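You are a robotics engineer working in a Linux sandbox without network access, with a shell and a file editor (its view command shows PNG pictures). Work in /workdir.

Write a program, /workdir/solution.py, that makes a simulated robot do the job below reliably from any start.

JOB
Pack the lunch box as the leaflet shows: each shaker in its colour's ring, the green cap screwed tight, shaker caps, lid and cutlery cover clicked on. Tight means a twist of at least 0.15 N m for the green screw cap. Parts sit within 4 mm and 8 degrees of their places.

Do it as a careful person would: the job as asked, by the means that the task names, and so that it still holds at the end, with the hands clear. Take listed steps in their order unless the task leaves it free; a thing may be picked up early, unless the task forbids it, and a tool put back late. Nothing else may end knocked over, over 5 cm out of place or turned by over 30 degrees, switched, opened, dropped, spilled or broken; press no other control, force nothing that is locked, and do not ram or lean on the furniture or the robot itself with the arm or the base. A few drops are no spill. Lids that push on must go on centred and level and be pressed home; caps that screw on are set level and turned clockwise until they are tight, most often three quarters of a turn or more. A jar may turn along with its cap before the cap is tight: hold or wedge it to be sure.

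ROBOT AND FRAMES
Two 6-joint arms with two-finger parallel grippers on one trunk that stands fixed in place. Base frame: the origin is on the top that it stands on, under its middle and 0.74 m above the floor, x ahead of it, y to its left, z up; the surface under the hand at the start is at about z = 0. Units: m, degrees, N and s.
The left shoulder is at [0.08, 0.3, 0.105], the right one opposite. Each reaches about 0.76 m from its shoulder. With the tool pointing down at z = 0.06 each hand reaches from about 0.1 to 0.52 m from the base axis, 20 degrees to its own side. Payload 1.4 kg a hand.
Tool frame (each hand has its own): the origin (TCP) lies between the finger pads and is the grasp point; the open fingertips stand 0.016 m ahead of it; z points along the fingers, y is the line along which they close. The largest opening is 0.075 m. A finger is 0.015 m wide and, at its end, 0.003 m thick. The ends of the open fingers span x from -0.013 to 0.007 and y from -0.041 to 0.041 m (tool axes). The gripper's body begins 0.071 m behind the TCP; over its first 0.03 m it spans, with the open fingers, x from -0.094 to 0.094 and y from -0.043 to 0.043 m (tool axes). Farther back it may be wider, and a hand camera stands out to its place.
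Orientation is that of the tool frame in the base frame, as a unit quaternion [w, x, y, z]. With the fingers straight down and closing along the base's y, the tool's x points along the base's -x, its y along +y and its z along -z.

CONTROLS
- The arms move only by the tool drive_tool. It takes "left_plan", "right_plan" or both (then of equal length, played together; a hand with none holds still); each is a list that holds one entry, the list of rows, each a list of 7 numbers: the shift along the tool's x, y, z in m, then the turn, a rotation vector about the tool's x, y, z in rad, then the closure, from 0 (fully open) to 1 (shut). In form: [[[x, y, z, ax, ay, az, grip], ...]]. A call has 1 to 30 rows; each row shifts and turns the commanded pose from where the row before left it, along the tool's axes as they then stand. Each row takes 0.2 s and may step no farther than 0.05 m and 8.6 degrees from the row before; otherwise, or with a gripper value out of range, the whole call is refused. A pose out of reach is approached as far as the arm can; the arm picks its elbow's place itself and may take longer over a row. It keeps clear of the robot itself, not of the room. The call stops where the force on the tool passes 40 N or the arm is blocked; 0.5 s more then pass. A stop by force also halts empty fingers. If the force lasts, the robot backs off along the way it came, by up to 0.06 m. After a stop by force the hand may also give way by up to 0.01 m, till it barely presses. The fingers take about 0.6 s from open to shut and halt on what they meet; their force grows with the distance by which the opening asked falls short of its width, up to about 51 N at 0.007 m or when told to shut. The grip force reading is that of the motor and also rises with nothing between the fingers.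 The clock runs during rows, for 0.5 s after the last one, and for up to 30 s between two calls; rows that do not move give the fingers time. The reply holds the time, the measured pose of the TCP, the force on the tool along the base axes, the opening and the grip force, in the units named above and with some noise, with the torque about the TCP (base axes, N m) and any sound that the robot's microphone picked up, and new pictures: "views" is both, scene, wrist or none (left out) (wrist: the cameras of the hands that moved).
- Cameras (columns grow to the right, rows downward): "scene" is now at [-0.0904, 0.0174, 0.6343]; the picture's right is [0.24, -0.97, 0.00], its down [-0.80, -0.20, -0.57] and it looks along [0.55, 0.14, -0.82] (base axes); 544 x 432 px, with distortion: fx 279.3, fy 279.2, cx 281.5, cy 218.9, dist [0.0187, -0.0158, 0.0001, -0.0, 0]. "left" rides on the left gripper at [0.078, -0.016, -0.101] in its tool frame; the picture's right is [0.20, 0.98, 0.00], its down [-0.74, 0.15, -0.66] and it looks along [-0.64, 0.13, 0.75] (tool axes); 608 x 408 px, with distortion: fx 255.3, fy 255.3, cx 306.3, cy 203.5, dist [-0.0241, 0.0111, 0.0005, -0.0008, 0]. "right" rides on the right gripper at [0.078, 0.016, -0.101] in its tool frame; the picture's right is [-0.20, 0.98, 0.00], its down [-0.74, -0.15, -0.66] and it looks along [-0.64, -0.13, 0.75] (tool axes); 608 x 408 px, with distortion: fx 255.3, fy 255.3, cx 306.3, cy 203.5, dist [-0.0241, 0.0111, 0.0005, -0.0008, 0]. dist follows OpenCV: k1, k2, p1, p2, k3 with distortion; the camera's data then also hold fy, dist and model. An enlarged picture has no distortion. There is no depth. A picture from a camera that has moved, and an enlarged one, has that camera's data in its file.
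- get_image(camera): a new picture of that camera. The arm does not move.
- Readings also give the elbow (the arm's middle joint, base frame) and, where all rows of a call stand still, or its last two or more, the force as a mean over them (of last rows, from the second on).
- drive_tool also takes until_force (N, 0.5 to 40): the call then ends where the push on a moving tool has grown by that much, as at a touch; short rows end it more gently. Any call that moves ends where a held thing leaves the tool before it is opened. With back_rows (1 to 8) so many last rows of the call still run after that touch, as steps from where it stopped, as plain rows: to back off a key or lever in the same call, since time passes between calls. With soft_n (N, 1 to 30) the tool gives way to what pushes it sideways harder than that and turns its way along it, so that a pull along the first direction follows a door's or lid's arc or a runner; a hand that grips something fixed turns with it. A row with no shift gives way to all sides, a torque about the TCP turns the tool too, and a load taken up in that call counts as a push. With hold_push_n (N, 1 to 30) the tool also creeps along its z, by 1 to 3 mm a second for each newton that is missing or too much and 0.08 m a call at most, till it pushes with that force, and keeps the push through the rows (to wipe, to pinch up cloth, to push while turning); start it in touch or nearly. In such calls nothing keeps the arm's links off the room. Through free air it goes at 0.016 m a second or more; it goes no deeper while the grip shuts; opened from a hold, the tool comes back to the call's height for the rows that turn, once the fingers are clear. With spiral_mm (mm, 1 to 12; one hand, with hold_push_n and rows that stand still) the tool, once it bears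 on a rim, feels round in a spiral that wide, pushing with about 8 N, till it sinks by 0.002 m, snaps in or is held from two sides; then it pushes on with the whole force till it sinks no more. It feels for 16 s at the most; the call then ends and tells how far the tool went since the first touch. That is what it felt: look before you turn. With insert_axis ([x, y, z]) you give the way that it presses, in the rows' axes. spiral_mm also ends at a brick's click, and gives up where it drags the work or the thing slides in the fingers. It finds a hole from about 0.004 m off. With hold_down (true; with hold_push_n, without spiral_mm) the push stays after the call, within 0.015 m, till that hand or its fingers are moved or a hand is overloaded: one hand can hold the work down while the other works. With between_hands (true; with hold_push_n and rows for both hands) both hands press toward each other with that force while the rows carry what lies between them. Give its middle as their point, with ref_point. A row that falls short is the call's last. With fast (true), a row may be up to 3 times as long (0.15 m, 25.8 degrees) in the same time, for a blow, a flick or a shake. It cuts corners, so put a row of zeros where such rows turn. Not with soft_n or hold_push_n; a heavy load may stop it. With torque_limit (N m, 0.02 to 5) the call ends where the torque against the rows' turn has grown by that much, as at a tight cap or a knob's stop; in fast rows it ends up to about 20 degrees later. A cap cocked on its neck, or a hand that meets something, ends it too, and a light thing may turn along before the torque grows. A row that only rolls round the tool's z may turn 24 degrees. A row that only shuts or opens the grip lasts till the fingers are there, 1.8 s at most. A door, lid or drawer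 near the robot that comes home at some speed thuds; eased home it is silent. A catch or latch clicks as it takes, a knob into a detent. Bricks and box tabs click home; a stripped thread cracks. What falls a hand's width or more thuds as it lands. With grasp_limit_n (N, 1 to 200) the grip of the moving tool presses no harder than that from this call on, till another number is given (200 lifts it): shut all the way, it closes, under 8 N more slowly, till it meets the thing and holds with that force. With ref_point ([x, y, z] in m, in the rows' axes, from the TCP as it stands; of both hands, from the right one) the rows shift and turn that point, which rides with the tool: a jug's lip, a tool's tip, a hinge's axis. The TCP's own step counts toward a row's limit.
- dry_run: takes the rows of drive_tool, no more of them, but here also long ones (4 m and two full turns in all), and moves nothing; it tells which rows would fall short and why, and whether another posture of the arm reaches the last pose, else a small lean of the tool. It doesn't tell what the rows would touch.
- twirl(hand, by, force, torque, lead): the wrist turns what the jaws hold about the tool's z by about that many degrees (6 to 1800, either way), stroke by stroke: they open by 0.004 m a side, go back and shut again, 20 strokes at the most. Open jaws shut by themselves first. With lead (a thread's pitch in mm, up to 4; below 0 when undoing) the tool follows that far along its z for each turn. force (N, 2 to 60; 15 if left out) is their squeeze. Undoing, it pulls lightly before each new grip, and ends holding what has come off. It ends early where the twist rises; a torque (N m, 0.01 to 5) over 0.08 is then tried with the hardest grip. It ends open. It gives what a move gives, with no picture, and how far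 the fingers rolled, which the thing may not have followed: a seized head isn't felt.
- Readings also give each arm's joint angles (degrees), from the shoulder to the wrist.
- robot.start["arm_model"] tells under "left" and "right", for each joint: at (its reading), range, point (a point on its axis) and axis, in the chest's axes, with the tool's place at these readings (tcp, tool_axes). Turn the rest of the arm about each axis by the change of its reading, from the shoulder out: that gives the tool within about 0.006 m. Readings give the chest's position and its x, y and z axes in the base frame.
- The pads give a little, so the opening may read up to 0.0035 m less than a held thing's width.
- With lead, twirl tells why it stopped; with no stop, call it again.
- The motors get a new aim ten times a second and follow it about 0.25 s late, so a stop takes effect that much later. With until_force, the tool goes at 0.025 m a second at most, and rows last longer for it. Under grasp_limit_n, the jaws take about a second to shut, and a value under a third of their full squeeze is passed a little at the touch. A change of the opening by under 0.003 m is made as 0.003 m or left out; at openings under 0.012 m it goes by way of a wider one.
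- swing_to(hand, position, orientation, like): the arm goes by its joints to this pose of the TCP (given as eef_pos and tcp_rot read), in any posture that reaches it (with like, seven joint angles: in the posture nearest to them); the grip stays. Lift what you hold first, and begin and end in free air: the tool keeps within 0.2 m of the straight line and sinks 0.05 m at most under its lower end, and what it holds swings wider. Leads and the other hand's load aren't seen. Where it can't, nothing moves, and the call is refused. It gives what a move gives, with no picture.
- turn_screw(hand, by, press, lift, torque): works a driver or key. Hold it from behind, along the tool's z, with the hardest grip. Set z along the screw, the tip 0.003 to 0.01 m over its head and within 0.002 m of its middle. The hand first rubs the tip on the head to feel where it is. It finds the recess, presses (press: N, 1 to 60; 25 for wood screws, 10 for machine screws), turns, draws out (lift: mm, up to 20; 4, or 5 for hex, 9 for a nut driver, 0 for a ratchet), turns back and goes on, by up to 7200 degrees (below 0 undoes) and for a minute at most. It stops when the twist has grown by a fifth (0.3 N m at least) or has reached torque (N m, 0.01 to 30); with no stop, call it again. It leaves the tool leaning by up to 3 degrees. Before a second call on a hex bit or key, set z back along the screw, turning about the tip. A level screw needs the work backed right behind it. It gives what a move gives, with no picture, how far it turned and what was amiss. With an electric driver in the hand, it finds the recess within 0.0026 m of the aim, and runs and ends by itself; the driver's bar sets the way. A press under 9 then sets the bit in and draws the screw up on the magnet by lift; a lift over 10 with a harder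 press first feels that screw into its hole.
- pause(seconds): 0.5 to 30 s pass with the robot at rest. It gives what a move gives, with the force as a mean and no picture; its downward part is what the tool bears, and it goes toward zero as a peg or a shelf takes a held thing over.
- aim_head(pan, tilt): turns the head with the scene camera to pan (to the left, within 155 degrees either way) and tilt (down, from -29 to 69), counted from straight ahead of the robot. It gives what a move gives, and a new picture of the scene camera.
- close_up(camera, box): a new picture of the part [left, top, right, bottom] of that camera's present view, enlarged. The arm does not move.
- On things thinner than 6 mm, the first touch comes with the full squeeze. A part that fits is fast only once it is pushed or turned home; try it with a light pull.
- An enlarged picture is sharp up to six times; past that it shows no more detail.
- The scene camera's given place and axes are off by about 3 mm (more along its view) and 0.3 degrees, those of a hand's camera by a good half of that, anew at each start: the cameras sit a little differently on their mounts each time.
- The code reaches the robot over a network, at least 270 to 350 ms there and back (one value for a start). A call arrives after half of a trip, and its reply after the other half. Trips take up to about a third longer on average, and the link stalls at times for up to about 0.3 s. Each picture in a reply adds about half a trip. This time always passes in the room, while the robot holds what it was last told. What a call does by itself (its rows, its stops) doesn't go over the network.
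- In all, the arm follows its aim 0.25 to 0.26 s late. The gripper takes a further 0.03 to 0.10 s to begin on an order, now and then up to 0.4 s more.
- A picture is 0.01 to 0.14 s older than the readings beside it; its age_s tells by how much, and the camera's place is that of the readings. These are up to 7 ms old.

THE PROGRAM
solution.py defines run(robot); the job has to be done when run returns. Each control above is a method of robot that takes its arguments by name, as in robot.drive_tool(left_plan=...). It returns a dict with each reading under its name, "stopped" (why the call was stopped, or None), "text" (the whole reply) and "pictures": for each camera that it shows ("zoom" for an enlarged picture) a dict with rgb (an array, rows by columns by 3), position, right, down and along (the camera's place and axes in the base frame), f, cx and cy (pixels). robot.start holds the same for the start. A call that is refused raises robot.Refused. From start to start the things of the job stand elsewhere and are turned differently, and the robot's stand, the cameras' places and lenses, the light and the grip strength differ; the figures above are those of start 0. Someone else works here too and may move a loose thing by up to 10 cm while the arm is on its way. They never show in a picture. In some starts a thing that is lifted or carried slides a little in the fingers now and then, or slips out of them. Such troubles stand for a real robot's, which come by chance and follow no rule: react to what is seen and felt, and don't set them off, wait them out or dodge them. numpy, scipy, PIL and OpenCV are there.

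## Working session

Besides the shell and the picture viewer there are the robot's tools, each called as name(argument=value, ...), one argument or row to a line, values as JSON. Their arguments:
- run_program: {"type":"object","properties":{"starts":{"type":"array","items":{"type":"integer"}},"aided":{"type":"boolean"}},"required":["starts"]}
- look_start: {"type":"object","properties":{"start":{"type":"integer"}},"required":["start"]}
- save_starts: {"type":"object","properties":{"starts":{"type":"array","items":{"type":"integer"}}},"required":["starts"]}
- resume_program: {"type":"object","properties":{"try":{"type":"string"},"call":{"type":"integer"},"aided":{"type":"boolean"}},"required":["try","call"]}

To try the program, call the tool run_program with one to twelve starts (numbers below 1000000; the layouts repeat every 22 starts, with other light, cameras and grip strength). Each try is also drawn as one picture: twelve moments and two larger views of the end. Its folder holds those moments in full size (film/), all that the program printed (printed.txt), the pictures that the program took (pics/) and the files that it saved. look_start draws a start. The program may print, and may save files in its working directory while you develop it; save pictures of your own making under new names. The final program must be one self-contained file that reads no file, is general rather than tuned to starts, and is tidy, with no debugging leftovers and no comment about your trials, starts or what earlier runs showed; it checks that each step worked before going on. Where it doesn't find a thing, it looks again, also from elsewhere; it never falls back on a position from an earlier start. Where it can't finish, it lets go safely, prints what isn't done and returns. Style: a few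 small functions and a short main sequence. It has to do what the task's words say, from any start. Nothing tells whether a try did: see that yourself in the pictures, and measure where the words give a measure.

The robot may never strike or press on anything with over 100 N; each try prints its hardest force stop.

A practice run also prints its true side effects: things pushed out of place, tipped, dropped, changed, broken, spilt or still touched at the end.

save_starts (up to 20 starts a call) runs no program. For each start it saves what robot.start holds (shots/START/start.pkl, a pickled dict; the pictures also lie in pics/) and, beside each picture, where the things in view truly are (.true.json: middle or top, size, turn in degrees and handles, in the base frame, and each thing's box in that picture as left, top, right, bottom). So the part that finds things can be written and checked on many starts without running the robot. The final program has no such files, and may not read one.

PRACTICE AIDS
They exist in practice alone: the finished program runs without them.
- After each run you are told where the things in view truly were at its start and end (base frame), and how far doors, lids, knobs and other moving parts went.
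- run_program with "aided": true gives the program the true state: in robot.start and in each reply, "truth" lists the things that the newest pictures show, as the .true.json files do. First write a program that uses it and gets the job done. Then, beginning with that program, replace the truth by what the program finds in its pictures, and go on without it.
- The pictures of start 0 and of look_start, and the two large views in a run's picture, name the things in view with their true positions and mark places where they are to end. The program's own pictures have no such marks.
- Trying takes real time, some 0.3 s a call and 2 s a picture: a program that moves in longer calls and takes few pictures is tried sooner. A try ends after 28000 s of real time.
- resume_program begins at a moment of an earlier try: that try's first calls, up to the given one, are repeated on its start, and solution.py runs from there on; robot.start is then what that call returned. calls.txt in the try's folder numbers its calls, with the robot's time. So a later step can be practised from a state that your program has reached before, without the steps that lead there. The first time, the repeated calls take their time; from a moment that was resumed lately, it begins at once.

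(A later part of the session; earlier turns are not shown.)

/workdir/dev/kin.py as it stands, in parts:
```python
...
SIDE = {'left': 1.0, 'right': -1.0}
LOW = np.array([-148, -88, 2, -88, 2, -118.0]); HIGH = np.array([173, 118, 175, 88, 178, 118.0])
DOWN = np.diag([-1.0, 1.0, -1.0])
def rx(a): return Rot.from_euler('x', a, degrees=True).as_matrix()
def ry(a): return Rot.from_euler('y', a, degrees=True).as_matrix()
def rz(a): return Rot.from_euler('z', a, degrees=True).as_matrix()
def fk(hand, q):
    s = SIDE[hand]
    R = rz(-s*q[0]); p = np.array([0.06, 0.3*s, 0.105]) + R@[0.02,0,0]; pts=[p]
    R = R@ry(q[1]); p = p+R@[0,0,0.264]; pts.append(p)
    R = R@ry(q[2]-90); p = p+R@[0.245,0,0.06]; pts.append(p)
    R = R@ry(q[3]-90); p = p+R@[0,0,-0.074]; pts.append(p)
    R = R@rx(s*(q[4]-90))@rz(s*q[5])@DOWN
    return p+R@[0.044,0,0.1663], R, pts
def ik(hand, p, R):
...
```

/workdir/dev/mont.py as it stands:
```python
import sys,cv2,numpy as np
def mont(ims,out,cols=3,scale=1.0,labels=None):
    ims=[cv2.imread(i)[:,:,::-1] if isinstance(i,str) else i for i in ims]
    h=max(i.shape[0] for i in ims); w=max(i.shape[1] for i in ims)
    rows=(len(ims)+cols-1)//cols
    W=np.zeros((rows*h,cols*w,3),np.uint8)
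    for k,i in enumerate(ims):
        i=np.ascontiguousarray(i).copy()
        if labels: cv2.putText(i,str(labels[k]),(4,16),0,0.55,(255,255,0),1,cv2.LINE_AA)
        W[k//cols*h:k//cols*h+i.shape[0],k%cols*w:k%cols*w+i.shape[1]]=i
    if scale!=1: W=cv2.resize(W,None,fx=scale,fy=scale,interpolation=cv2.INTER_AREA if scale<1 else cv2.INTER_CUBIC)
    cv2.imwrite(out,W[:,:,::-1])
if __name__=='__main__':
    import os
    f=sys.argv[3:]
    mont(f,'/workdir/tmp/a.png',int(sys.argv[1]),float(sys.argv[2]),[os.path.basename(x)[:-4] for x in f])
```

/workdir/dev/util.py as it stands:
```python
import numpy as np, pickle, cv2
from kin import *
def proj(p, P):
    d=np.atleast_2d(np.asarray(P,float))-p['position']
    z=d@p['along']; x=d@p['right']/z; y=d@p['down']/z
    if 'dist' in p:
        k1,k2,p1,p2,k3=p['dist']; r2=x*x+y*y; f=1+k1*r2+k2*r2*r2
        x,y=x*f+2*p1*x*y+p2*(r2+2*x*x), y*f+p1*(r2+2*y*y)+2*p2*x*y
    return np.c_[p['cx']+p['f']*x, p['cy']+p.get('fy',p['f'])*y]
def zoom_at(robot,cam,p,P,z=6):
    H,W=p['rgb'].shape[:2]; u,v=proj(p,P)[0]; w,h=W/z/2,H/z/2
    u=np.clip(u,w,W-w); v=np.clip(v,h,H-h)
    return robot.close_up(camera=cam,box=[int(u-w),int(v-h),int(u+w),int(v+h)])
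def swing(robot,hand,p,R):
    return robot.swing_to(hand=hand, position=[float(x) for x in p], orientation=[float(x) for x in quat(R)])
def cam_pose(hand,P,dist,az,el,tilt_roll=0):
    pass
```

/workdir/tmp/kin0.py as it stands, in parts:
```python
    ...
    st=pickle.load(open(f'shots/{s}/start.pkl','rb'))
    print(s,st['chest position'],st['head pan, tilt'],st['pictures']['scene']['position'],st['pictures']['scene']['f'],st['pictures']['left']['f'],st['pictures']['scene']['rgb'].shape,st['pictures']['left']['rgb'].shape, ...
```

View /workdir/tmp/a.png

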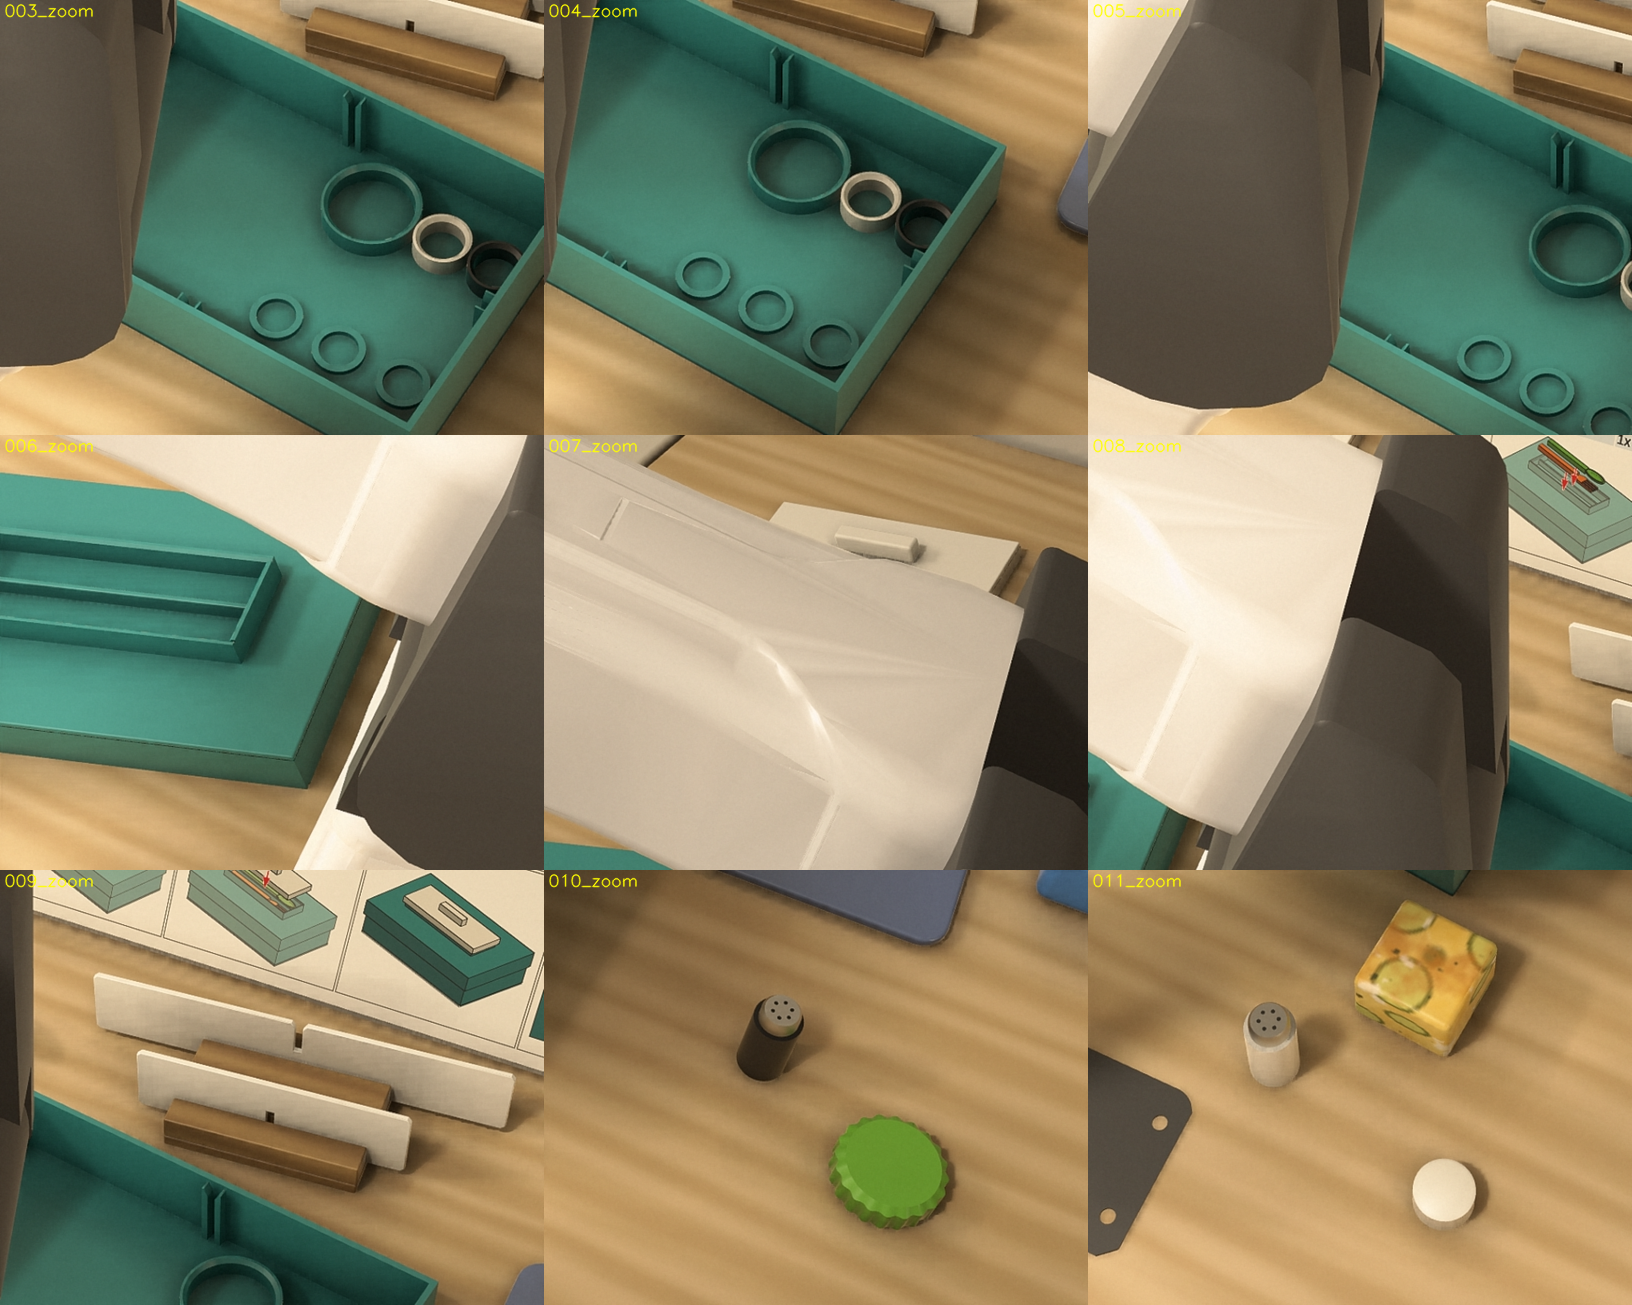

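```bash
cd /workdir; python3 dev/mont.py 3 0.9 $(ls runs/005_start0/pics/*zoom.png | tail -9)
```

```text
(no output)
```

View /workdir/tmp/a.png

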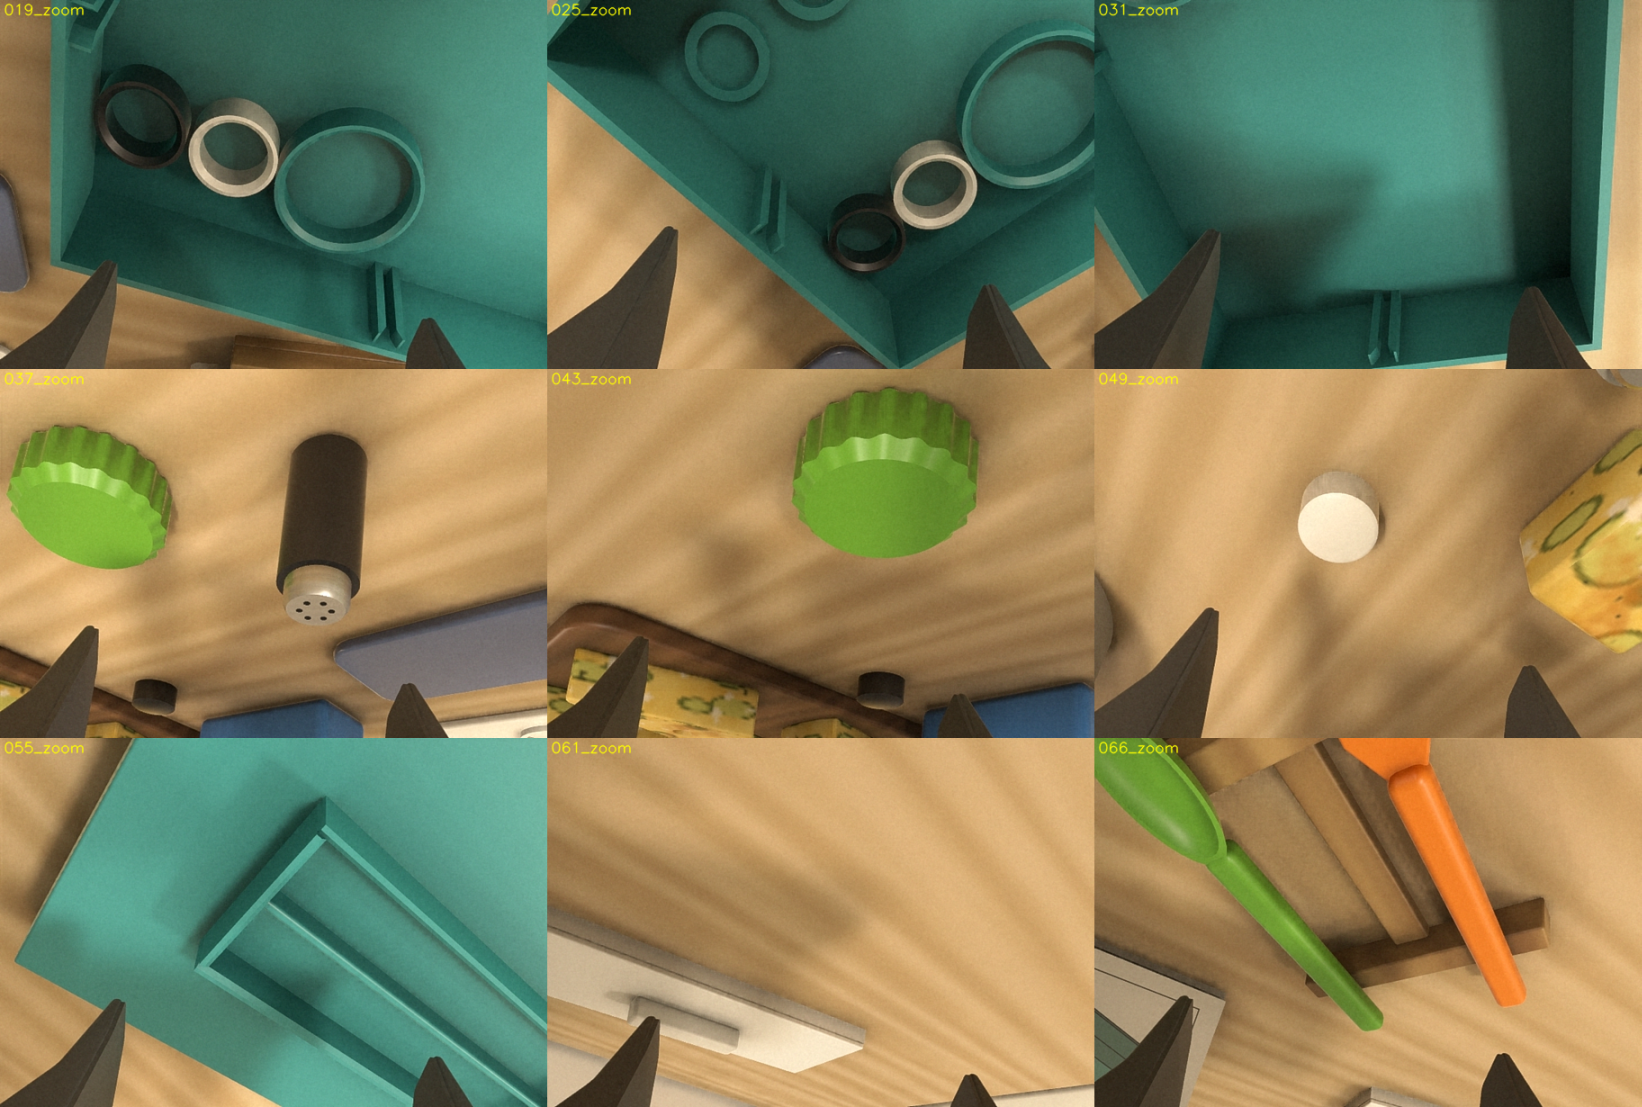

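```bash
cd /workdir; ls -l --time-style=full-iso runs/005_start0/{solution.py,log.pkl} | cut -c30-; cat > solution.py <<'EOF'
import numpy as np, os, time, sys
sys.path.insert(0,'/workdir/dev')
from util import *
def run(robot):
    log=[]
    def drv(rows,**k):
        t=time.time()
        r=robot.drive_tool(left_plan=[[list(map(float,x)) for x in rows]],**k); r['real']=time.time()-t; log.append((rows,k,r)); return r
    Z=[0]*7
    r=swing(robot,'left',[.3,.25,.11],ry(-5)@DOWN); log.append((None,{},r))
    for i in range(3): drv([Z])
    for ax in range(6):
        for sgn,n in ((1,8),(-1,16),(1,8)):
            for i in range(n):
                row=[0]*7; row[ax]=sgn*(0.001 if ax<3 else np.radians(0.5)); drv([row])
    for ax in range(3):
        for sgn in (1,-1,-1,1):
            row=[0]*7; row[ax]=sgn*0.01; drv([row]*3); drv([Z]); drv([Z])
    pickle.dump(log,open('log.pkl','wb'))
EOF
```

```text
9850 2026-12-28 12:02:08.024658406 +0000 runs/005_start0/log.pkl
1263 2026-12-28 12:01:18.453702550 +0000 runs/005_start0/solution.py
```

run_program(
  starts=[0],
)

```text
start 0: the program ran to its end; ended at 263 s after 232 calls; force stops 0; side effects: none; picture: runs/006_start0/film.png
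truly, at the start (base frame, m): lunch box middle [0.305, 0.249, 0.021], turned -97.0 degrees; long divider middle [0.486, 0.246, 0.024], turned -85.0 degrees; short divider middle [0.442, 0.242, 0.024], turned -85.0 degrees; ice pack middle [0.428, -0.124, 0.018], turned -92.0 degrees; frittata square middle [0.173, 0.139, 0.015], turned 85.0 degrees; frittata square middle [0.542, -0.154, 0.015], turned -13.0 degrees; orange tomato middle [0.558, -0.073, 0.012], turned -99.0 degrees; orange tomato middle [0.595, -0.019, 0.012], turned -143.0 degrees; orange tomato middle [0.414, 0.068, 0.018], turned 116.0 degrees; dressing pot middle [0.128, -0.135, 0.022], turned -170.0 degrees; salt shaker middle [0.121, 0.18, 0.022], turned -119.0 degrees; pepper shaker middle [0.278, 0.008, 0.022], turned 177.0 degrees; travel fork middle [0.421, 0.471, 0.016], turned -118.0 degrees; travel spoon middle [0.468, 0.446, 0.016], turned -118.0 degrees; green screw cap middle [0.248, -0.052, 0.008], turned 171.0 degrees; white shaker cap middle [0.099, 0.098, 0.006], turned -153.0 degrees
truly, at the end (base frame, m): lunch box middle [0.305, 0.249, 0.021], turned -97.0 degrees; long divider middle [0.486, 0.246, 0.024], turned -85.0 degrees; short divider middle [0.442, 0.242, 0.024], turned -85.0 degrees; ice pack middle [0.428, -0.124, 0.018], turned -92.0 degrees; frittata square middle [0.173, 0.139, 0.015], turned 85.0 degrees; frittata square middle [0.542, -0.154, 0.015], turned -13.0 degrees; orange tomato middle [0.558, -0.073, 0.012], turned -99.0 degrees; orange tomato middle [0.595, -0.019, 0.012], turned -143.0 degrees; orange tomato middle [0.414, 0.068, 0.018], turned 116.0 degrees; dressing pot middle [0.128, -0.135, 0.022], turned -170.0 degrees; salt shaker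 middle [0.121, 0.18, 0.022], turned -119.0 degrees; pepper shaker middle [0.278, 0.008, 0.022], turned 177.0 degrees; travel fork middle [0.421, 0.471, 0.016], turned -118.0 degrees; travel spoon middle [0.468, 0.446, 0.016], turned -118.0 degrees; green screw cap middle [0.248, -0.052, 0.008], turned 171.0 degrees; white shaker cap middle [0.099, 0.098, 0.006], turned -153.0 degrees
```

```bash
cd /workdir; cat > tmp/an1.py <<'EOF'
import sys,pickle; sys.path.insert(0,'dev')
from util import *
import matplotlib; matplotlib.use('Agg'); import matplotlib.pyplot as plt
log=pickle.load(open('runs/006_start0/log.pkl','rb'))
p=np.array([.3,.25,.11]);R=ry(-5)@DOWN
C=[];M=[];PC=[];PM=[]
for rows,k,r in log:
    for x in rows or []:
        p=p+R@x[:3]; R=R@Rot.from_rotvec(x[3:6]).as_matrix()
    C.append(ik('left',p,R)); M.append(np.delete(r['left_joint angles'],2)); PC.append(p); PM.append(r['left_eef_pos'])
C,M,PC,PM=map(np.array,(C,M,PC,PM))
print(log[5][2]['text'][:700], np.mean([l[2]['real'] for l in log[1:]]), log[-1][2]['time'],len(log))
f,a=plt.subplots(9,1,figsize=(15,14))
for j in range(6): a[j].plot(C[:,j]);a[j].plot(M[:,j],'.-');a[j].grid()
for j in range(3): a[6+j].plot(PC[:,j]*1e3);a[6+j].plot(PM[:,j]*1e3,'.-');a[6+j].grid()
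plt.tight_layout();plt.savefig('tmp/a.png')
EOF
python3 tmp/an1.py
```

```text
Traceback (most recent call last):
  File "/workdir/tmp/an1.py", line 3, in <module>
    import matplotlib; matplotlib.use('Agg'); import matplotlib.pyplot as plt
    ^^^^^^^^^^^^^^^^^
ModuleNotFoundError: No module named 'matplotlib'
```

```bash
cd /workdir; cat >> dev/mont.py <<'EOF'
def plot(panels,out='/workdir/tmp/a.png',W=1400,H=130,xs=None):
    col=[(255,80,0),(0,0,255),(0,150,0),(150,0,150),(0,150,150),(0,0,0)]
    ims=[]
    for k,ser in enumerate(panels):
        im=np.full((H,W,3),255,np.uint8); lo=min(np.min(s) for s in ser); hi=max(np.max(s) for s in ser)+1e-9
        for s,c in zip(ser,col):
            x=np.linspace(60,W-5,len(s)) if xs is None else 60+(W-65)*(xs[k]-xs[k].min())/np.ptp(xs[k])
            pts=np.c_[x,H-5-(H-10)*(np.asarray(s)-lo)/(hi-lo)].astype(np.int32)
            if xs is None: cv2.polylines(im,[pts],False,c,1,cv2.LINE_AA)
            else:
                for q in pts: cv2.circle(im,tuple(map(int,q)),2,c,-1)
        cv2.putText(im,'%.2f'%hi,(0,12),0,.45,(0,0,0));cv2.putText(im,'%.2f'%lo,(0,H-4),0,.45,(0,0,0)); im[-1]=0
        ims.append(im)
    cv2.imwrite(out,np.vstack(ims))
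EOF
sed -i '/matplotlib/d;/^f,a=/,$d' tmp/an1.py; cat >> tmp/an1.py <<'EOF'
from mont import plot
plot([[C[:,j],M[:,j]] for j in range(6)]+[[PC[:,j]*1e3,PM[:,j]*1e3] for j in range(3)])
EOF
python3 tmp/an1.py; pip list 2>/dev/null | head -30
```

```text
time: 7.0
left_eef_pos: [0.2988, 0.2499, 0.11]
left_tcp_rot: [0.037, 0.001, 0.999, -0.003]
left_contact_force: [2.3, 0.0, 1.5]
left_moment: [0.0, 0.05, -0.01]
left_opening: 0.075
left_grasp_force: 0.0
left_joint angles: [10.3, -0.4, 0.0, 107.8, 68.4, 90.5, 10.2]
left_elbow: [0.0779, 0.2969, 0.3689]
right_eef_pos: [0.398, -0.2953, 0.1248]
right_tcp_rot: [-0.004, -0.009, 1.0, 0.006]
right_contact_force: [-0.1, -0.2, 0.4]
right_moment: [0.01, 0.01, 0.0]
right_opening: 0.075
right_grasp_force: 0.1
right_joint angles: [0.5, 25.2, 0.0, 73.8, 81.5, 89.3, -0.5]
right_elbow: [0.1929, -0.2989, 0.3439]
left joints allow a turn about the tool's z of: [140.0, -110.0]
chest position: [-0.0, -0.0001, 0.104 0.7071563020929114 262.8 232
```

View /workdir/tmp/a.png

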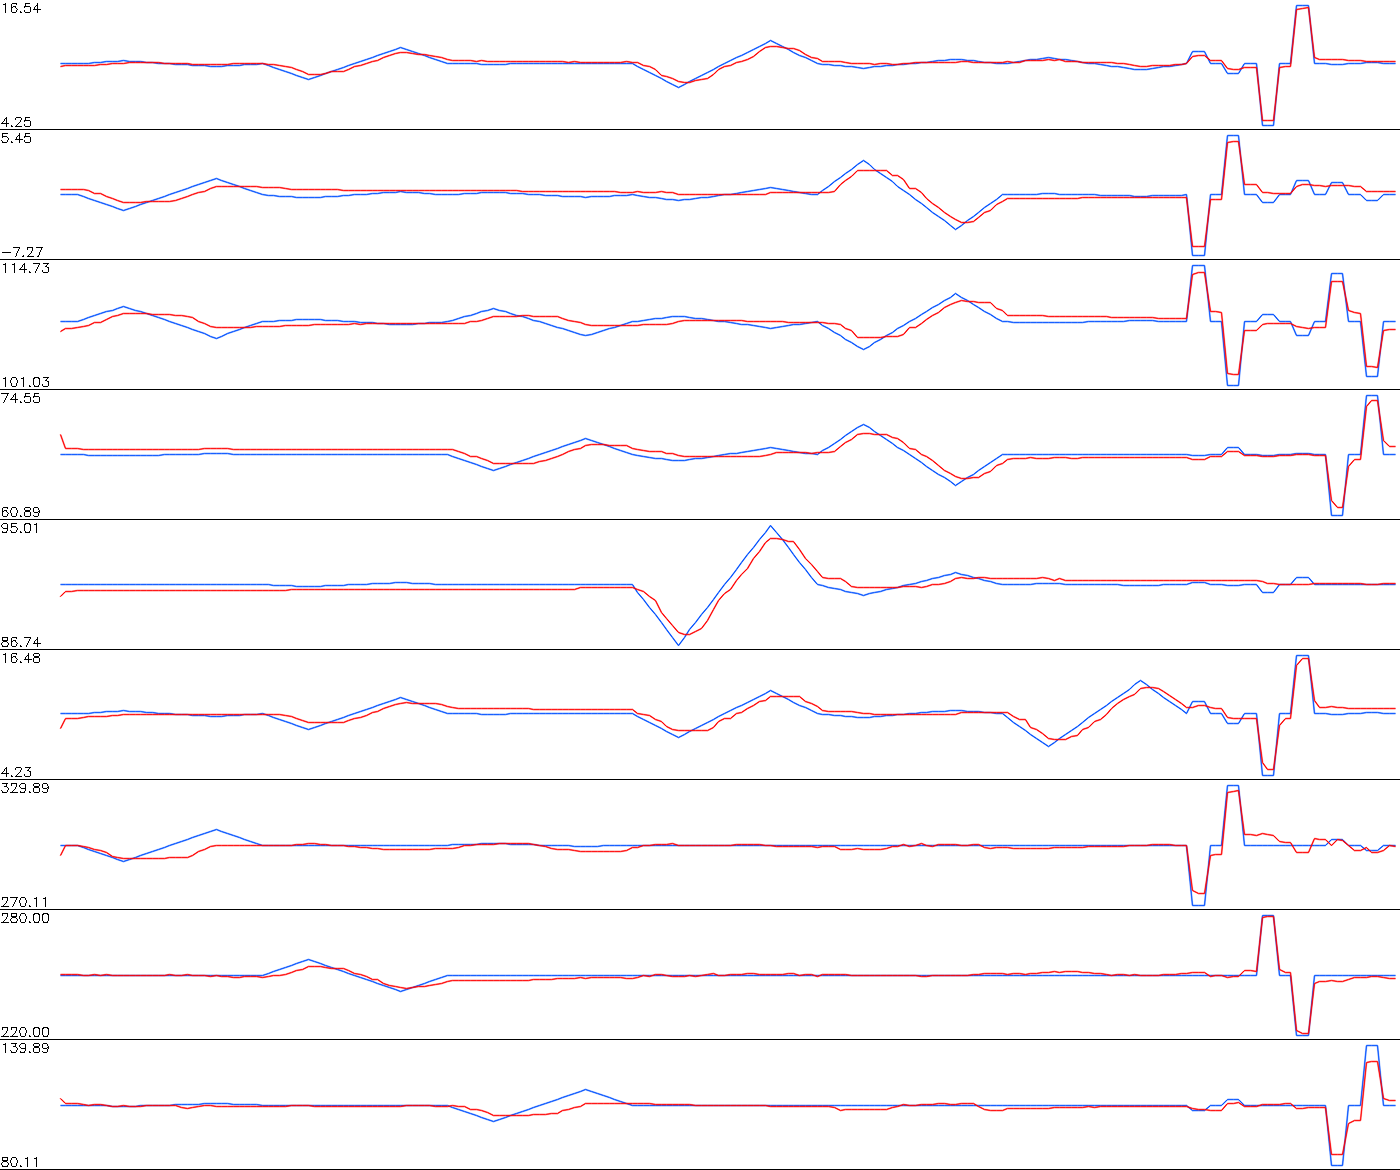

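```bash
cd /workdir; cat >> tmp/an1.py <<'EOF'
np.set_printoptions(precision=2,suppress=True,linewidth=200)
def seg(j,a,b): print('joint',j);print(' cmd',C[a:b,j]-C[a,j]);print(' err',C[a:b,j]-M[a:b,j]); print(' mov',np.diff(M[a-1:b,j]))
seg(0,36,68);seg(1,132,164);seg(2,132,164);seg(3,132,164);seg(4,100,132);seg(5,164,196)
for i in range(196,232): print(C[i]-C[i-1] if i%3==1 else '', C[i]-M[i], log[i][2]['left_contact_force']) if i<214 else None
EOF
python3 tmp/an1.py | tail -36
```

```text
 err [ 0.26  0.61  0.97  0.72  0.78  0.83  0.58  1.04  0.58  0.13 -0.32 -0.78 -0.73 -1.19 -1.14 -0.7  -1.16 -1.11 -0.97 -0.93 -0.98 -0.84 -0.9  -1.06 -0.3   0.16  0.52  0.57  0.53  0.79  0.54  0.7 ]
 mov [ 0.   0.1  0.1  0.7  0.4  0.4  0.7  0.   0.   0.   0.   0.  -0.5  0.  -0.5 -0.9  0.  -0.5 -0.6 -0.5 -0.4 -0.6 -0.4 -0.3 -0.3  0.   0.1  0.4  0.5  0.2  0.7  0.3]
joint 2
 cmd [ 0.   -0.4  -0.8  -1.2  -1.6  -2.   -2.4  -2.8  -2.4  -2.   -1.6  -1.2  -0.8  -0.4   0.    0.4   0.81  1.21  1.61  2.02  2.42  2.83  3.23  3.64  3.23  2.83  2.42  2.02  1.61  1.21  0.81  0.4 ]
 err [-0.36 -0.67 -1.07 -1.27 -1.27 -1.37 -1.06 -1.46 -1.06 -0.67 -0.27  0.03  0.43  0.83  1.04  0.64  1.04  1.04  0.95  0.85  0.96  0.76  0.87  0.98  0.37  0.06 -0.34 -0.65 -1.05 -1.36 -1.16 -1.26]
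 mov [ 0.  -0.1  0.  -0.2 -0.4 -0.3 -0.7  0.   0.   0.   0.   0.1  0.   0.   0.2  0.8  0.   0.4  0.5  0.5  0.3  0.6  0.3  0.3  0.2 -0.1  0.  -0.1  0.  -0.1 -0.6 -0.3]
joint 3
 cmd [ 0.    0.44  0.87  1.31  1.75  2.18  2.62  3.06  2.62  2.18  1.75  1.31  0.87  0.44 -0.   -0.44 -0.87 -1.31 -1.75 -2.19 -2.63 -3.07 -3.5  -3.94 -3.5  -3.07 -2.63 -2.19 -1.75 -1.31 -0.87 -0.44]
 err [ 0.18  0.62  0.96  0.79  0.83  0.87  0.8   1.04  0.6   0.27 -0.07 -0.51 -0.64 -0.98 -1.02 -0.75 -1.09 -0.93 -1.07 -1.11 -0.94 -0.88 -0.92 -1.06 -0.42  0.02  0.36  0.79  0.83  1.07  0.81  1.05]
 mov [ 0.   0.   0.1  0.6  0.4  0.4  0.5  0.2  0.  -0.1 -0.1  0.  -0.3 -0.1 -0.4 -0.7 -0.1 -0.6 -0.3 -0.4 -0.6 -0.5 -0.4 -0.3 -0.2  0.   0.1  0.   0.4  0.2  0.7  0.2]
joint 4
 cmd [ 0.   -0.52 -1.04 -1.56 -2.08 -2.6  -3.13 -3.65 -3.13 -2.6  -2.08 -1.56 -1.04 -0.52  0.    0.52  1.03  1.55  2.06  2.58  3.09  3.6   4.11  4.62  4.11  3.6   3.09  2.58  2.06  1.55  1.03  0.52]
 err [-0.21 -0.52 -0.74 -0.97 -0.69 -0.81 -0.83 -0.86 -0.23  0.29  0.61  0.93  0.96  0.68  0.59  0.61  0.83  0.74  0.86  0.97  0.78  0.79  0.7   0.91  0.4  -0.01 -0.42 -0.93 -0.84 -0.76 -0.87 -0.89]
 mov [-0.1 -0.2 -0.3 -0.3 -0.8 -0.4 -0.5 -0.5 -0.1  0.   0.2  0.2  0.5  0.8  0.6  0.5  0.3  0.6  0.4  0.4  0.7  0.5  0.6  0.3  0.  -0.1 -0.1  0.  -0.6 -0.6 -0.4 -0.5]
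joint 5
 cmd [ 0.   -0.42 -0.84 -1.26 -1.68 -2.11 -2.53 -2.95 -2.53 -2.11 -1.68 -1.26 -0.84 -0.42 -0.    0.42  0.84  1.26  1.69  2.11  2.53  2.95  3.37  3.79  3.37  2.95  2.53  2.11  1.69  1.26  0.84  0.42]
 err [-0.54 -0.56 -0.69 -1.11 -0.73 -0.95 -0.97 -0.89 -0.37  0.05  0.47  0.59  0.91  0.74  0.96  0.78  1.    0.92  0.74  0.66  0.69  0.81  0.93  0.75  0.23 -0.19 -0.51 -0.64 -0.56 -0.58 -0.6  -0.62]
 mov [ 0.  -0.4 -0.3  0.  -0.8 -0.2 -0.4 -0.5 -0.1  0.   0.   0.3  0.1  0.6  0.2  0.6  0.2  0.5  0.6  0.5  0.4  0.3  0.3  0.6  0.1  0.  -0.1 -0.3 -0.5 -0.4 -0.4 -0.4]
[ 1.28 -6.37  6.49 -0.1   0.11  1.27] [ 0.49 -0.87  1.03  0.45 -0.18  0.65] [1.6, 0.5, 1.0]
 [ 0.39 -0.87  0.83  0.45 -0.18  0.45] [1.2, 0.1, 0.3]
 [ 0.39 -0.87  0.83  0.45 -0.18  0.45] [1.5, -0.4, 0.7]
[-1.28  6.37 -6.49  0.1  -0.11 -1.27] [-0.38  0.5  -1.16  0.15 -0.29 -0.62] [-2.2, 0.5, -2.0]
 [-0.38  0.5  -1.16  0.15 -0.29 -0.52] [-2.2, 0.2, -1.6]
 [-0.38  0.5  -1.06  0.15 -0.29 -0.52] [-2.8, -0.4, -1.1]
[-1.03  6.35 -7.2   0.84 -0.09 -1.03] [-0.51  0.75 -1.27  0.49 -0.38 -0.65] [-2.9, -0.5, -0.7]
 [-0.41  0.65 -1.17  0.49 -0.38 -0.55] [-3.6, -0.1, -0.7]
 [-0.41  0.65 -1.17  0.49 -0.38 -0.55] [-1.5, -0.7, -1.1]
[ 1.03 -6.35  7.2  -0.84  0.09  1.03] [ 0.42 -1.1   1.04  0.05 -0.29  0.48] [1.6, 1.7, 0.6]
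 [ 0.42 -1.1   0.94  0.05 -0.29  0.48] [3.0, -0.3, 0.6]
 [ 0.42 -1.1   0.94  0.05 -0.29  0.48] [2.4, -0.7, 0.4]
[-6.27 -0.86  0.84 -0.05 -0.54 -6.25] [-0.45 -1.06  1.18  0.09 -0.73 -1.27] [1.9, -1.0, 1.6]
 [-0.45 -1.06  1.08  0.09 -0.63 -0.57] [1.5, -0.5, 0.5]
 [-0.45 -0.96  0.98  0.09 -0.63 -0.57] [1.3, -0.7, 0.7]
[ 6.27  0.86 -0.84  0.05  0.54  6.25] [ 0.42 -0.1   0.14  0.05  0.01  1.18] [-0.9, 0.1, -1.1]
 [ 0.32 -0.1   0.14  0.05  0.01  0.48] [-0.1, 1.0, 0.4]
 [ 0.32 -0.1   0.14  0.05  0.01  0.48] [0.1, 0.9, 0.3]
```

```bash
cd /workdir; cat >> dev/kin.py <<'EOF'
def jac(hand,q):
    p,R,_=fk(hand,q); J=np.zeros((6,6))
    for j in range(6):
        d=np.array(q,float); d[j]+=1e-3; p2,R2,_=fk(hand,d)
        J[:,j]=np.r_[p2-p,Rot.from_matrix(R2@R.T).as_rotvec()]/np.radians(1e-3)
    return J
EOF
cat >> tmp/an1.py <<'EOF'
T=np.array([jac('left',M[i]).T@np.r_[l[2]['left_contact_force'],l[2]['left_moment']] for i,l in enumerate(log)])
E=np.radians(C-M)
for j in range(6):
    a=np.polyfit(E[:,j],T[:,j],1); print('K',j,a,np.std(T[:,j]-np.polyval(a,E[:,j])))
EOF
python3 tmp/an1.py | grep ^K
```

```text
K 0 [-14.23   0.01] 0.1274494950731085
K 1 [10.55  0.06] 0.16911614658785185
K 2 [-41.33  -0.08] 0.22590298751933646
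K 3 [16.65  0.  ] 0.3028330527892285
K 4 [ 1.58 -0.03] 0.10453427672458172
K 5 [-3.47  0.  ] 0.03476213980278515
```

```bash
cd /workdir; cat >> dev/util.py <<'EOF'
class Rec:
    def __init__(s,robot): s.r=robot; s.log=[('start',{},robot.start)]; s.Refused=robot.Refused; s.start=robot.start
    def __getattr__(s,n):
        def f(**k):
            r=getattr(s.r,n)(**k); s.log.append((n,k,r)); return r
        return f
    def note(s,*a): s.log.append(('note',a,{}))
    def save(s): pickle.dump(s.log,open('log.pkl','wb'))
def rows_between(hand,qs,grip=0):
    out=[]; p,R,_=fk(hand,qs[0])
    for q in qs[1:]:
        p2,R2,_=fk(hand,q); out.append([float(x) for x in np.r_[R.T@(p2-p),Rot.from_matrix(R.T@R2).as_rotvec(),grip]]); p,R=p2,R2
    return out
def joints(r,hand): return np.delete(np.array(r[hand+'_joint angles'],float),2)
def jmove(robot,hand,q0,q1,grip=0,step=6,tail=1):
    n=int(np.ceil(max(np.abs(q1-q0).max()/step,1)))
    while True:
        rows=rows_between(hand,[q0+(q1-q0)*k/n for k in range(n+1)],grip)
        a=np.array(rows)
        if np.linalg.norm(a[:,:3],axis=1).max()<.045 and np.linalg.norm(a[:,3:6],axis=1).max()<.145: break
        n+=1
    rows+=[[0]*6+[grip]]*tail
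    for i in range(0,len(rows),30): r=robot.drive_tool(**{hand+'_plan':[rows[i:i+30]]})
    return r
EOF
cat > solution.py <<'EOF'
import numpy as np, os, time, sys
sys.path.insert(0,'/workdir/dev')
from util import *
def run(robot):
    robot=Rec(robot); t0=time.time()
    try: go(robot)
    finally: robot.save(); print(time.ctime(t0),time.ctime())
def go(robot):
    rng=np.random.default_rng(1)
    box=[t for t in robot.start['truth'] if t['name']=='lunch box'][0]; c=np.array(box['centre'])
    UP=np.array([0,-15,75,75,90,0.]); Q={}
    for h in SIDE:
        q=UP.copy(); q[0]=joints(robot.start,h)[0]; swing(robot,h,*fk(h,q)[:2])
        q2=np.array([-130,-15,75,75,90,0.]); jmove(robot,h,q,q2)
        q3=np.array([-135,35,60,60,90,0.]); jmove(robot,h,q2,q3); Q[h]=q3
    pan=robot.start['head pan, tilt'][0]
    for dp in (-35,0,35):
        r=robot.aim_head(pan=pan+dp,tilt=52); p=r['pictures']['scene']; H,W=p['rgb'].shape[:2]
        for dv in (-62,62):
            robot.close_up(camera='scene',box=[W//2-95,H//2+dv-75,W//2+95,H//2+dv+75])
    r=robot.aim_head(pan=float(np.degrees(np.arctan2(c[1],c[0]+.1))),tilt=52); p=r['pictures']['scene']
    zoom_at(robot,'scene',p,c,4)
    h='left' if c[1]>0 else 'right'
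    q2=np.array([-130,-15,75,75,90,0.]); jmove(robot,h,Q[h],q2); q=UP.copy(); jmove(robot,h,q2,q)
    n=0
    while n<24:
        P=c+np.r_[rng.uniform(-.12,.12,2),0]; P[2]=rng.uniform(.09,.2)
        az=np.degrees(np.arctan2(P[1]-.3*SIDE[h],P[0]-.06))
        R=rz(az)@ry(-rng.uniform(-5,30))@rx(rng.normal()*10)@rz(rng.uniform(-105,105))@DOWN
        q1=ik(h,P,R)
        if q1 is None or (q1<LOW+3).any() or (q1>HIGH-3).any() or P[0]>.42 or np.hypot(P[0]-.06,P[1]-.3*SIDE[h])<.17: continue
        if min(fk(h,q+(q1-q)*k/10)[0][2] for k in range(11))<.08: continue
        cp=P+R@[.078,-.016*SIDE[h],-.101]; al=R@[-.64,.13*SIDE[h],.75]; d=c-cp; dn=R@[-.74,.15*SIDE[h],-.66]
        if d@al/np.linalg.norm(d)<.85 or d@dn>-.01: continue
        jmove(robot,h,q,q1,tail=2); q=q1; robot.note('pose',h,q); robot.get_image(camera=h); n+=1
        if n%4==0:
            for s in (1,-1):
                jmove(robot,h,q,q+s*2.5,tail=0); jmove(robot,h,q+s*2.5,q,step=1,tail=2); robot.note('pose',h,q); robot.get_image(camera=h)
EOF
```

```text
(no output)
```

run_program(
  starts=[0,4,8],
  aided=true,
)

```text
start 0: the program ran to its end; ended at 196 s after 104 calls; force stops 0; side effects: none; picture: runs/007_start0/film.png
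truly, at the start (base frame, m): lunch box middle [0.305, 0.249, 0.021], turned -97.0 degrees; long divider middle [0.486, 0.246, 0.024], turned -85.0 degrees; short divider middle [0.442, 0.242, 0.024], turned -85.0 degrees; ice pack middle [0.428, -0.124, 0.018], turned -92.0 degrees; frittata square middle [0.173, 0.139, 0.015], turned 85.0 degrees; frittata square middle [0.542, -0.154, 0.015], turned -13.0 degrees; orange tomato middle [0.558, -0.073, 0.012], turned -99.0 degrees; orange tomato middle [0.595, -0.019, 0.012], turned -143.0 degrees; orange tomato middle [0.414, 0.068, 0.018], turned 116.0 degrees; dressing pot middle [0.128, -0.135, 0.022], turned -170.0 degrees; salt shaker middle [0.121, 0.18, 0.022], turned -119.0 degrees; pepper shaker middle [0.278, 0.008, 0.022], turned 177.0 degrees; travel fork middle [0.421, 0.471, 0.016], turned -118.0 degrees; travel spoon middle [0.468, 0.446, 0.016], turned -118.0 degrees; green screw cap middle [0.248, -0.052, 0.008], turned 171.0 degrees; white shaker cap middle [0.099, 0.098, 0.006], turned -153.0 degrees
truly, at the end (base frame, m): lunch box middle [0.305, 0.249, 0.021], turned -97.0 degrees; long divider middle [0.486, 0.246, 0.024], turned -85.0 degrees; short divider middle [0.442, 0.242, 0.024], turned -85.0 degrees; ice pack middle [0.428, -0.124, 0.018], turned -92.0 degrees; frittata square middle [0.173, 0.139, 0.015], turned 85.0 degrees; frittata square middle [0.542, -0.154, 0.015], turned -13.0 degrees; orange tomato middle [0.558, -0.073, 0.012], turned -99.0 degrees; orange tomato middle [0.595, -0.019, 0.012], turned -143.0 degrees; orange tomato middle [0.414, 0.068, 0.018], turned 116.0 degrees; dressing pot middle [0.128, -0.135, 0.022], turned -170.0 degrees; salt shaker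 middle [0.121, 0.18, 0.022], turned -119.0 degrees; pepper shaker middle [0.278, 0.008, 0.022], turned 177.0 degrees; travel fork middle [0.421, 0.471, 0.016], turned -118.0 degrees; travel spoon middle [0.468, 0.446, 0.016], turned -118.0 degrees; green screw cap middle [0.248, -0.052, 0.008], turned 171.0 degrees; white shaker cap middle [0.099, 0.098, 0.006], turned -153.0 degrees
Mon Dec 28 12:08:00 2026 Mon Dec 28 12:10:20 2026

start 4: the program ran to its end; ended at 185 s after 105 calls; force stops 0; side effects: none; picture: runs/007_start4/film.png
truly, at the start (base frame, m): lunch box middle [0.323, -0.131, 0.021], turned -89.0 degrees; long divider middle [0.481, -0.174, 0.024], turned -83.0 degrees; short divider middle [0.437, -0.179, 0.024], turned -83.0 degrees; ice pack middle [0.291, -0.365, 0.018], turned -176.0 degrees; frittata square middle [0.414, -0.292, 0.019], turned 11.0 degrees; frittata square middle [0.343, -0.516, 0.015], turned -14.0 degrees; orange tomato middle [0.406, -0.363, 0.018], turned 130.0 degrees; orange tomato middle [0.309, -0.305, 0.012], turned -150.0 degrees; orange tomato middle [0.55, -0.412, 0.012], turned 149.0 degrees; dressing pot middle [0.104, -0.026, 0.022], turned 83.0 degrees; salt shaker middle [0.082, -0.518, 0.022], turned -61.0 degrees; pepper shaker middle [0.246, -0.465, 0.022], turned 57.0 degrees; travel fork middle [0.421, 0.079, 0.016], turned -92.0 degrees; travel spoon middle [0.474, 0.077, 0.016], turned -92.0 degrees; green screw cap middle [0.146, -0.41, 0.008], turned -77.0 degrees; white shaker cap middle [0.528, -0.525, 0.006], turned -170.0 degrees
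truly, at the end (base frame, m): lunch box middle [0.323, -0.131, 0.021], turned -89.0 degrees; long divider middle [0.481, -0.174, 0.024], turned -83.0 degrees; short divider middle [0.437, -0.179, 0.024], turned -83.0 degrees; ice pack middle [0.291, -0.365, 0.018], turned -176.0 degrees; frittata square middle [0.414, -0.292, 0.019], turned 11.0 degrees; frittata square middle [0.343, -0.516, 0.015], turned -14.0 degrees; orange tomato middle [0.406, -0.363, 0.018], turned 130.0 degrees; orange tomato middle [0.309, -0.305, 0.012], turned -150.0 degrees; orange tomato middle [0.55, -0.412, 0.012], turned 149.0 degrees; dressing pot middle [0.104, -0.026, 0.022], turned 83.0 degrees; salt shaker middle [0.082, -0.518, 0.022], turned -61.0 degrees; travel fork middle [0.421, 0.079, 0.016], turned -92.0 degrees; travel spoon middle [0.474, 0.077, 0.016], turned -92.0 degrees; green screw cap middle [0.146, -0.41, 0.008], turned -77.0 degrees; white shaker cap middle [0.528, -0.525, 0.006], turned -170.0 degrees; black shaker cap middle [0.132, -0.22, 0.006], turned -168.0 degrees
Mon Dec 28 12:07:59 2026 Mon Dec 28 12:10:15 2026

start 8: the program ran to its end; ended at 176 s after 104 calls; force stops 0; side effects: none; picture: runs/007_start8/film.png
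truly, at the start (base frame, m): lunch box middle [0.312, 0.055, 0.021], turned -90.0 degrees; long divider middle [0.486, 0.061, 0.024], turned -88.0 degrees; short divider middle [0.442, 0.06, 0.024], turned -88.0 degrees; ice pack middle [0.592, -0.343, 0.018], turned -111.0 degrees; frittata square middle [0.387, -0.344, 0.015], turned 108.0 degrees; frittata square middle [0.273, -0.116, 0.015], turned 112.0 degrees; orange tomato middle [0.484, -0.314, 0.012], turned -17.0 degrees; orange tomato middle [0.326, -0.242, 0.012], turned 84.0 degrees; orange tomato middle [0.224, -0.197, 0.012], turned 118.0 degrees; dressing pot middle [0.175, 0.123, 0.022], turned -97.0 degrees; salt shaker middle [0.186, -0.111, 0.022], turned 106.0 degrees; pepper shaker middle [0.249, -0.264, 0.022], turned -56.0 degrees; travel fork middle [0.43, 0.309, 0.016], turned -99.0 degrees; travel spoon middle [0.482, 0.301, 0.016], turned -99.0 degrees; green screw cap middle [0.255, -0.335, 0.008], turned 165.0 degrees; white shaker cap middle [0.175, -0.171, 0.006], turned 20.0 degrees
truly, at the end (base frame, m): lunch box middle [0.312, 0.055, 0.021], turned -90.0 degrees; long divider middle [0.486, 0.061, 0.024], turned -88.0 degrees; short divider middle [0.442, 0.06, 0.024], turned -88.0 degrees; ice pack middle [0.592, -0.343, 0.018], turned -111.0 degrees; frittata square middle [0.387, -0.344, 0.015], turned 108.0 degrees; frittata square middle [0.273, -0.116, 0.015], turned 112.0 degrees; orange tomato middle [0.484, -0.314, 0.012], turned -17.0 degrees; orange tomato middle [0.326, -0.242, 0.012], turned 84.0 degrees; orange tomato middle [0.224, -0.197, 0.012], turned 118.0 degrees; dressing pot middle [0.175, 0.123, 0.022], turned -97.0 degrees; salt shaker middle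 [0.186, -0.111, 0.022], turned 106.0 degrees; pepper shaker middle [0.249, -0.264, 0.022], turned -56.0 degrees; travel fork middle [0.43, 0.309, 0.016], turned -99.0 degrees; travel spoon middle [0.482, 0.301, 0.016], turned -99.0 degrees; green screw cap middle [0.255, -0.335, 0.008], turned 165.0 degrees; white shaker cap middle [0.175, -0.171, 0.006], turned 20.0 degrees
Mon Dec 28 12:07:59 2026 Mon Dec 28 12:10:09 2026
```

```bash
cd /workdir; cat > dev/rect.py <<'EOF'
import numpy as np, cv2
from util import proj
def rect(pic,c,yaw,z,hx,hy,s=6,grid=10):
    """top view of plane z (mm) about c (m) with yaw; s px/mm"""
    xs=np.arange(-hx,hx,1/s); ys=np.arange(hy,-hy,-1/s); X,Y=np.meshgrid(xs,ys); a=np.radians(yaw)
    P=np.c_[c[0]+(np.cos(a)*X-np.sin(a)*Y).ravel()/1e3,c[1]+(np.sin(a)*X+np.cos(a)*Y).ravel()/1e3,np.full(X.size,z/1e3)]
    uv=proj(pic,P).astype(np.float32).reshape(*X.shape,2)
    im=cv2.remap(pic['rgb'],uv[...,0],uv[...,1],cv2.INTER_CUBIC).copy()
    ov=im.copy()
    for g in range(-300,300,grid):
        cv2.line(ov,(int((g+hx)*s),0),(int((g+hx)*s),9999),(255,255,255) if g%50 else (255,255,0),1)
        cv2.line(ov,(0,int((hy-g)*s)),(9999,int((hy-g)*s)),(255,255,255) if g%50 else (255,255,0),1)
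    return cv2.addWeighted(im,.8,ov,.2,0)
EOF
cat > tmp/r1.py <<'EOF'
import sys,pickle; sys.path.insert(0,'dev')
from rect import *; from mont import *
log=pickle.load(open('runs/007_start8/log.pkl','rb'))
z=[r['pictures']['zoom'] for n,k,r in log if n=='close_up']
mont([rect(z[6],[.312,.055],-90,h,125,85,5) for h in (42,5)],'tmp/a.png',1)
mont([p['rgb'] for p in z[:6]],'tmp/b.png',3,.9)
EOF
python3 tmp/r1.py
```

```text
(no output)
```

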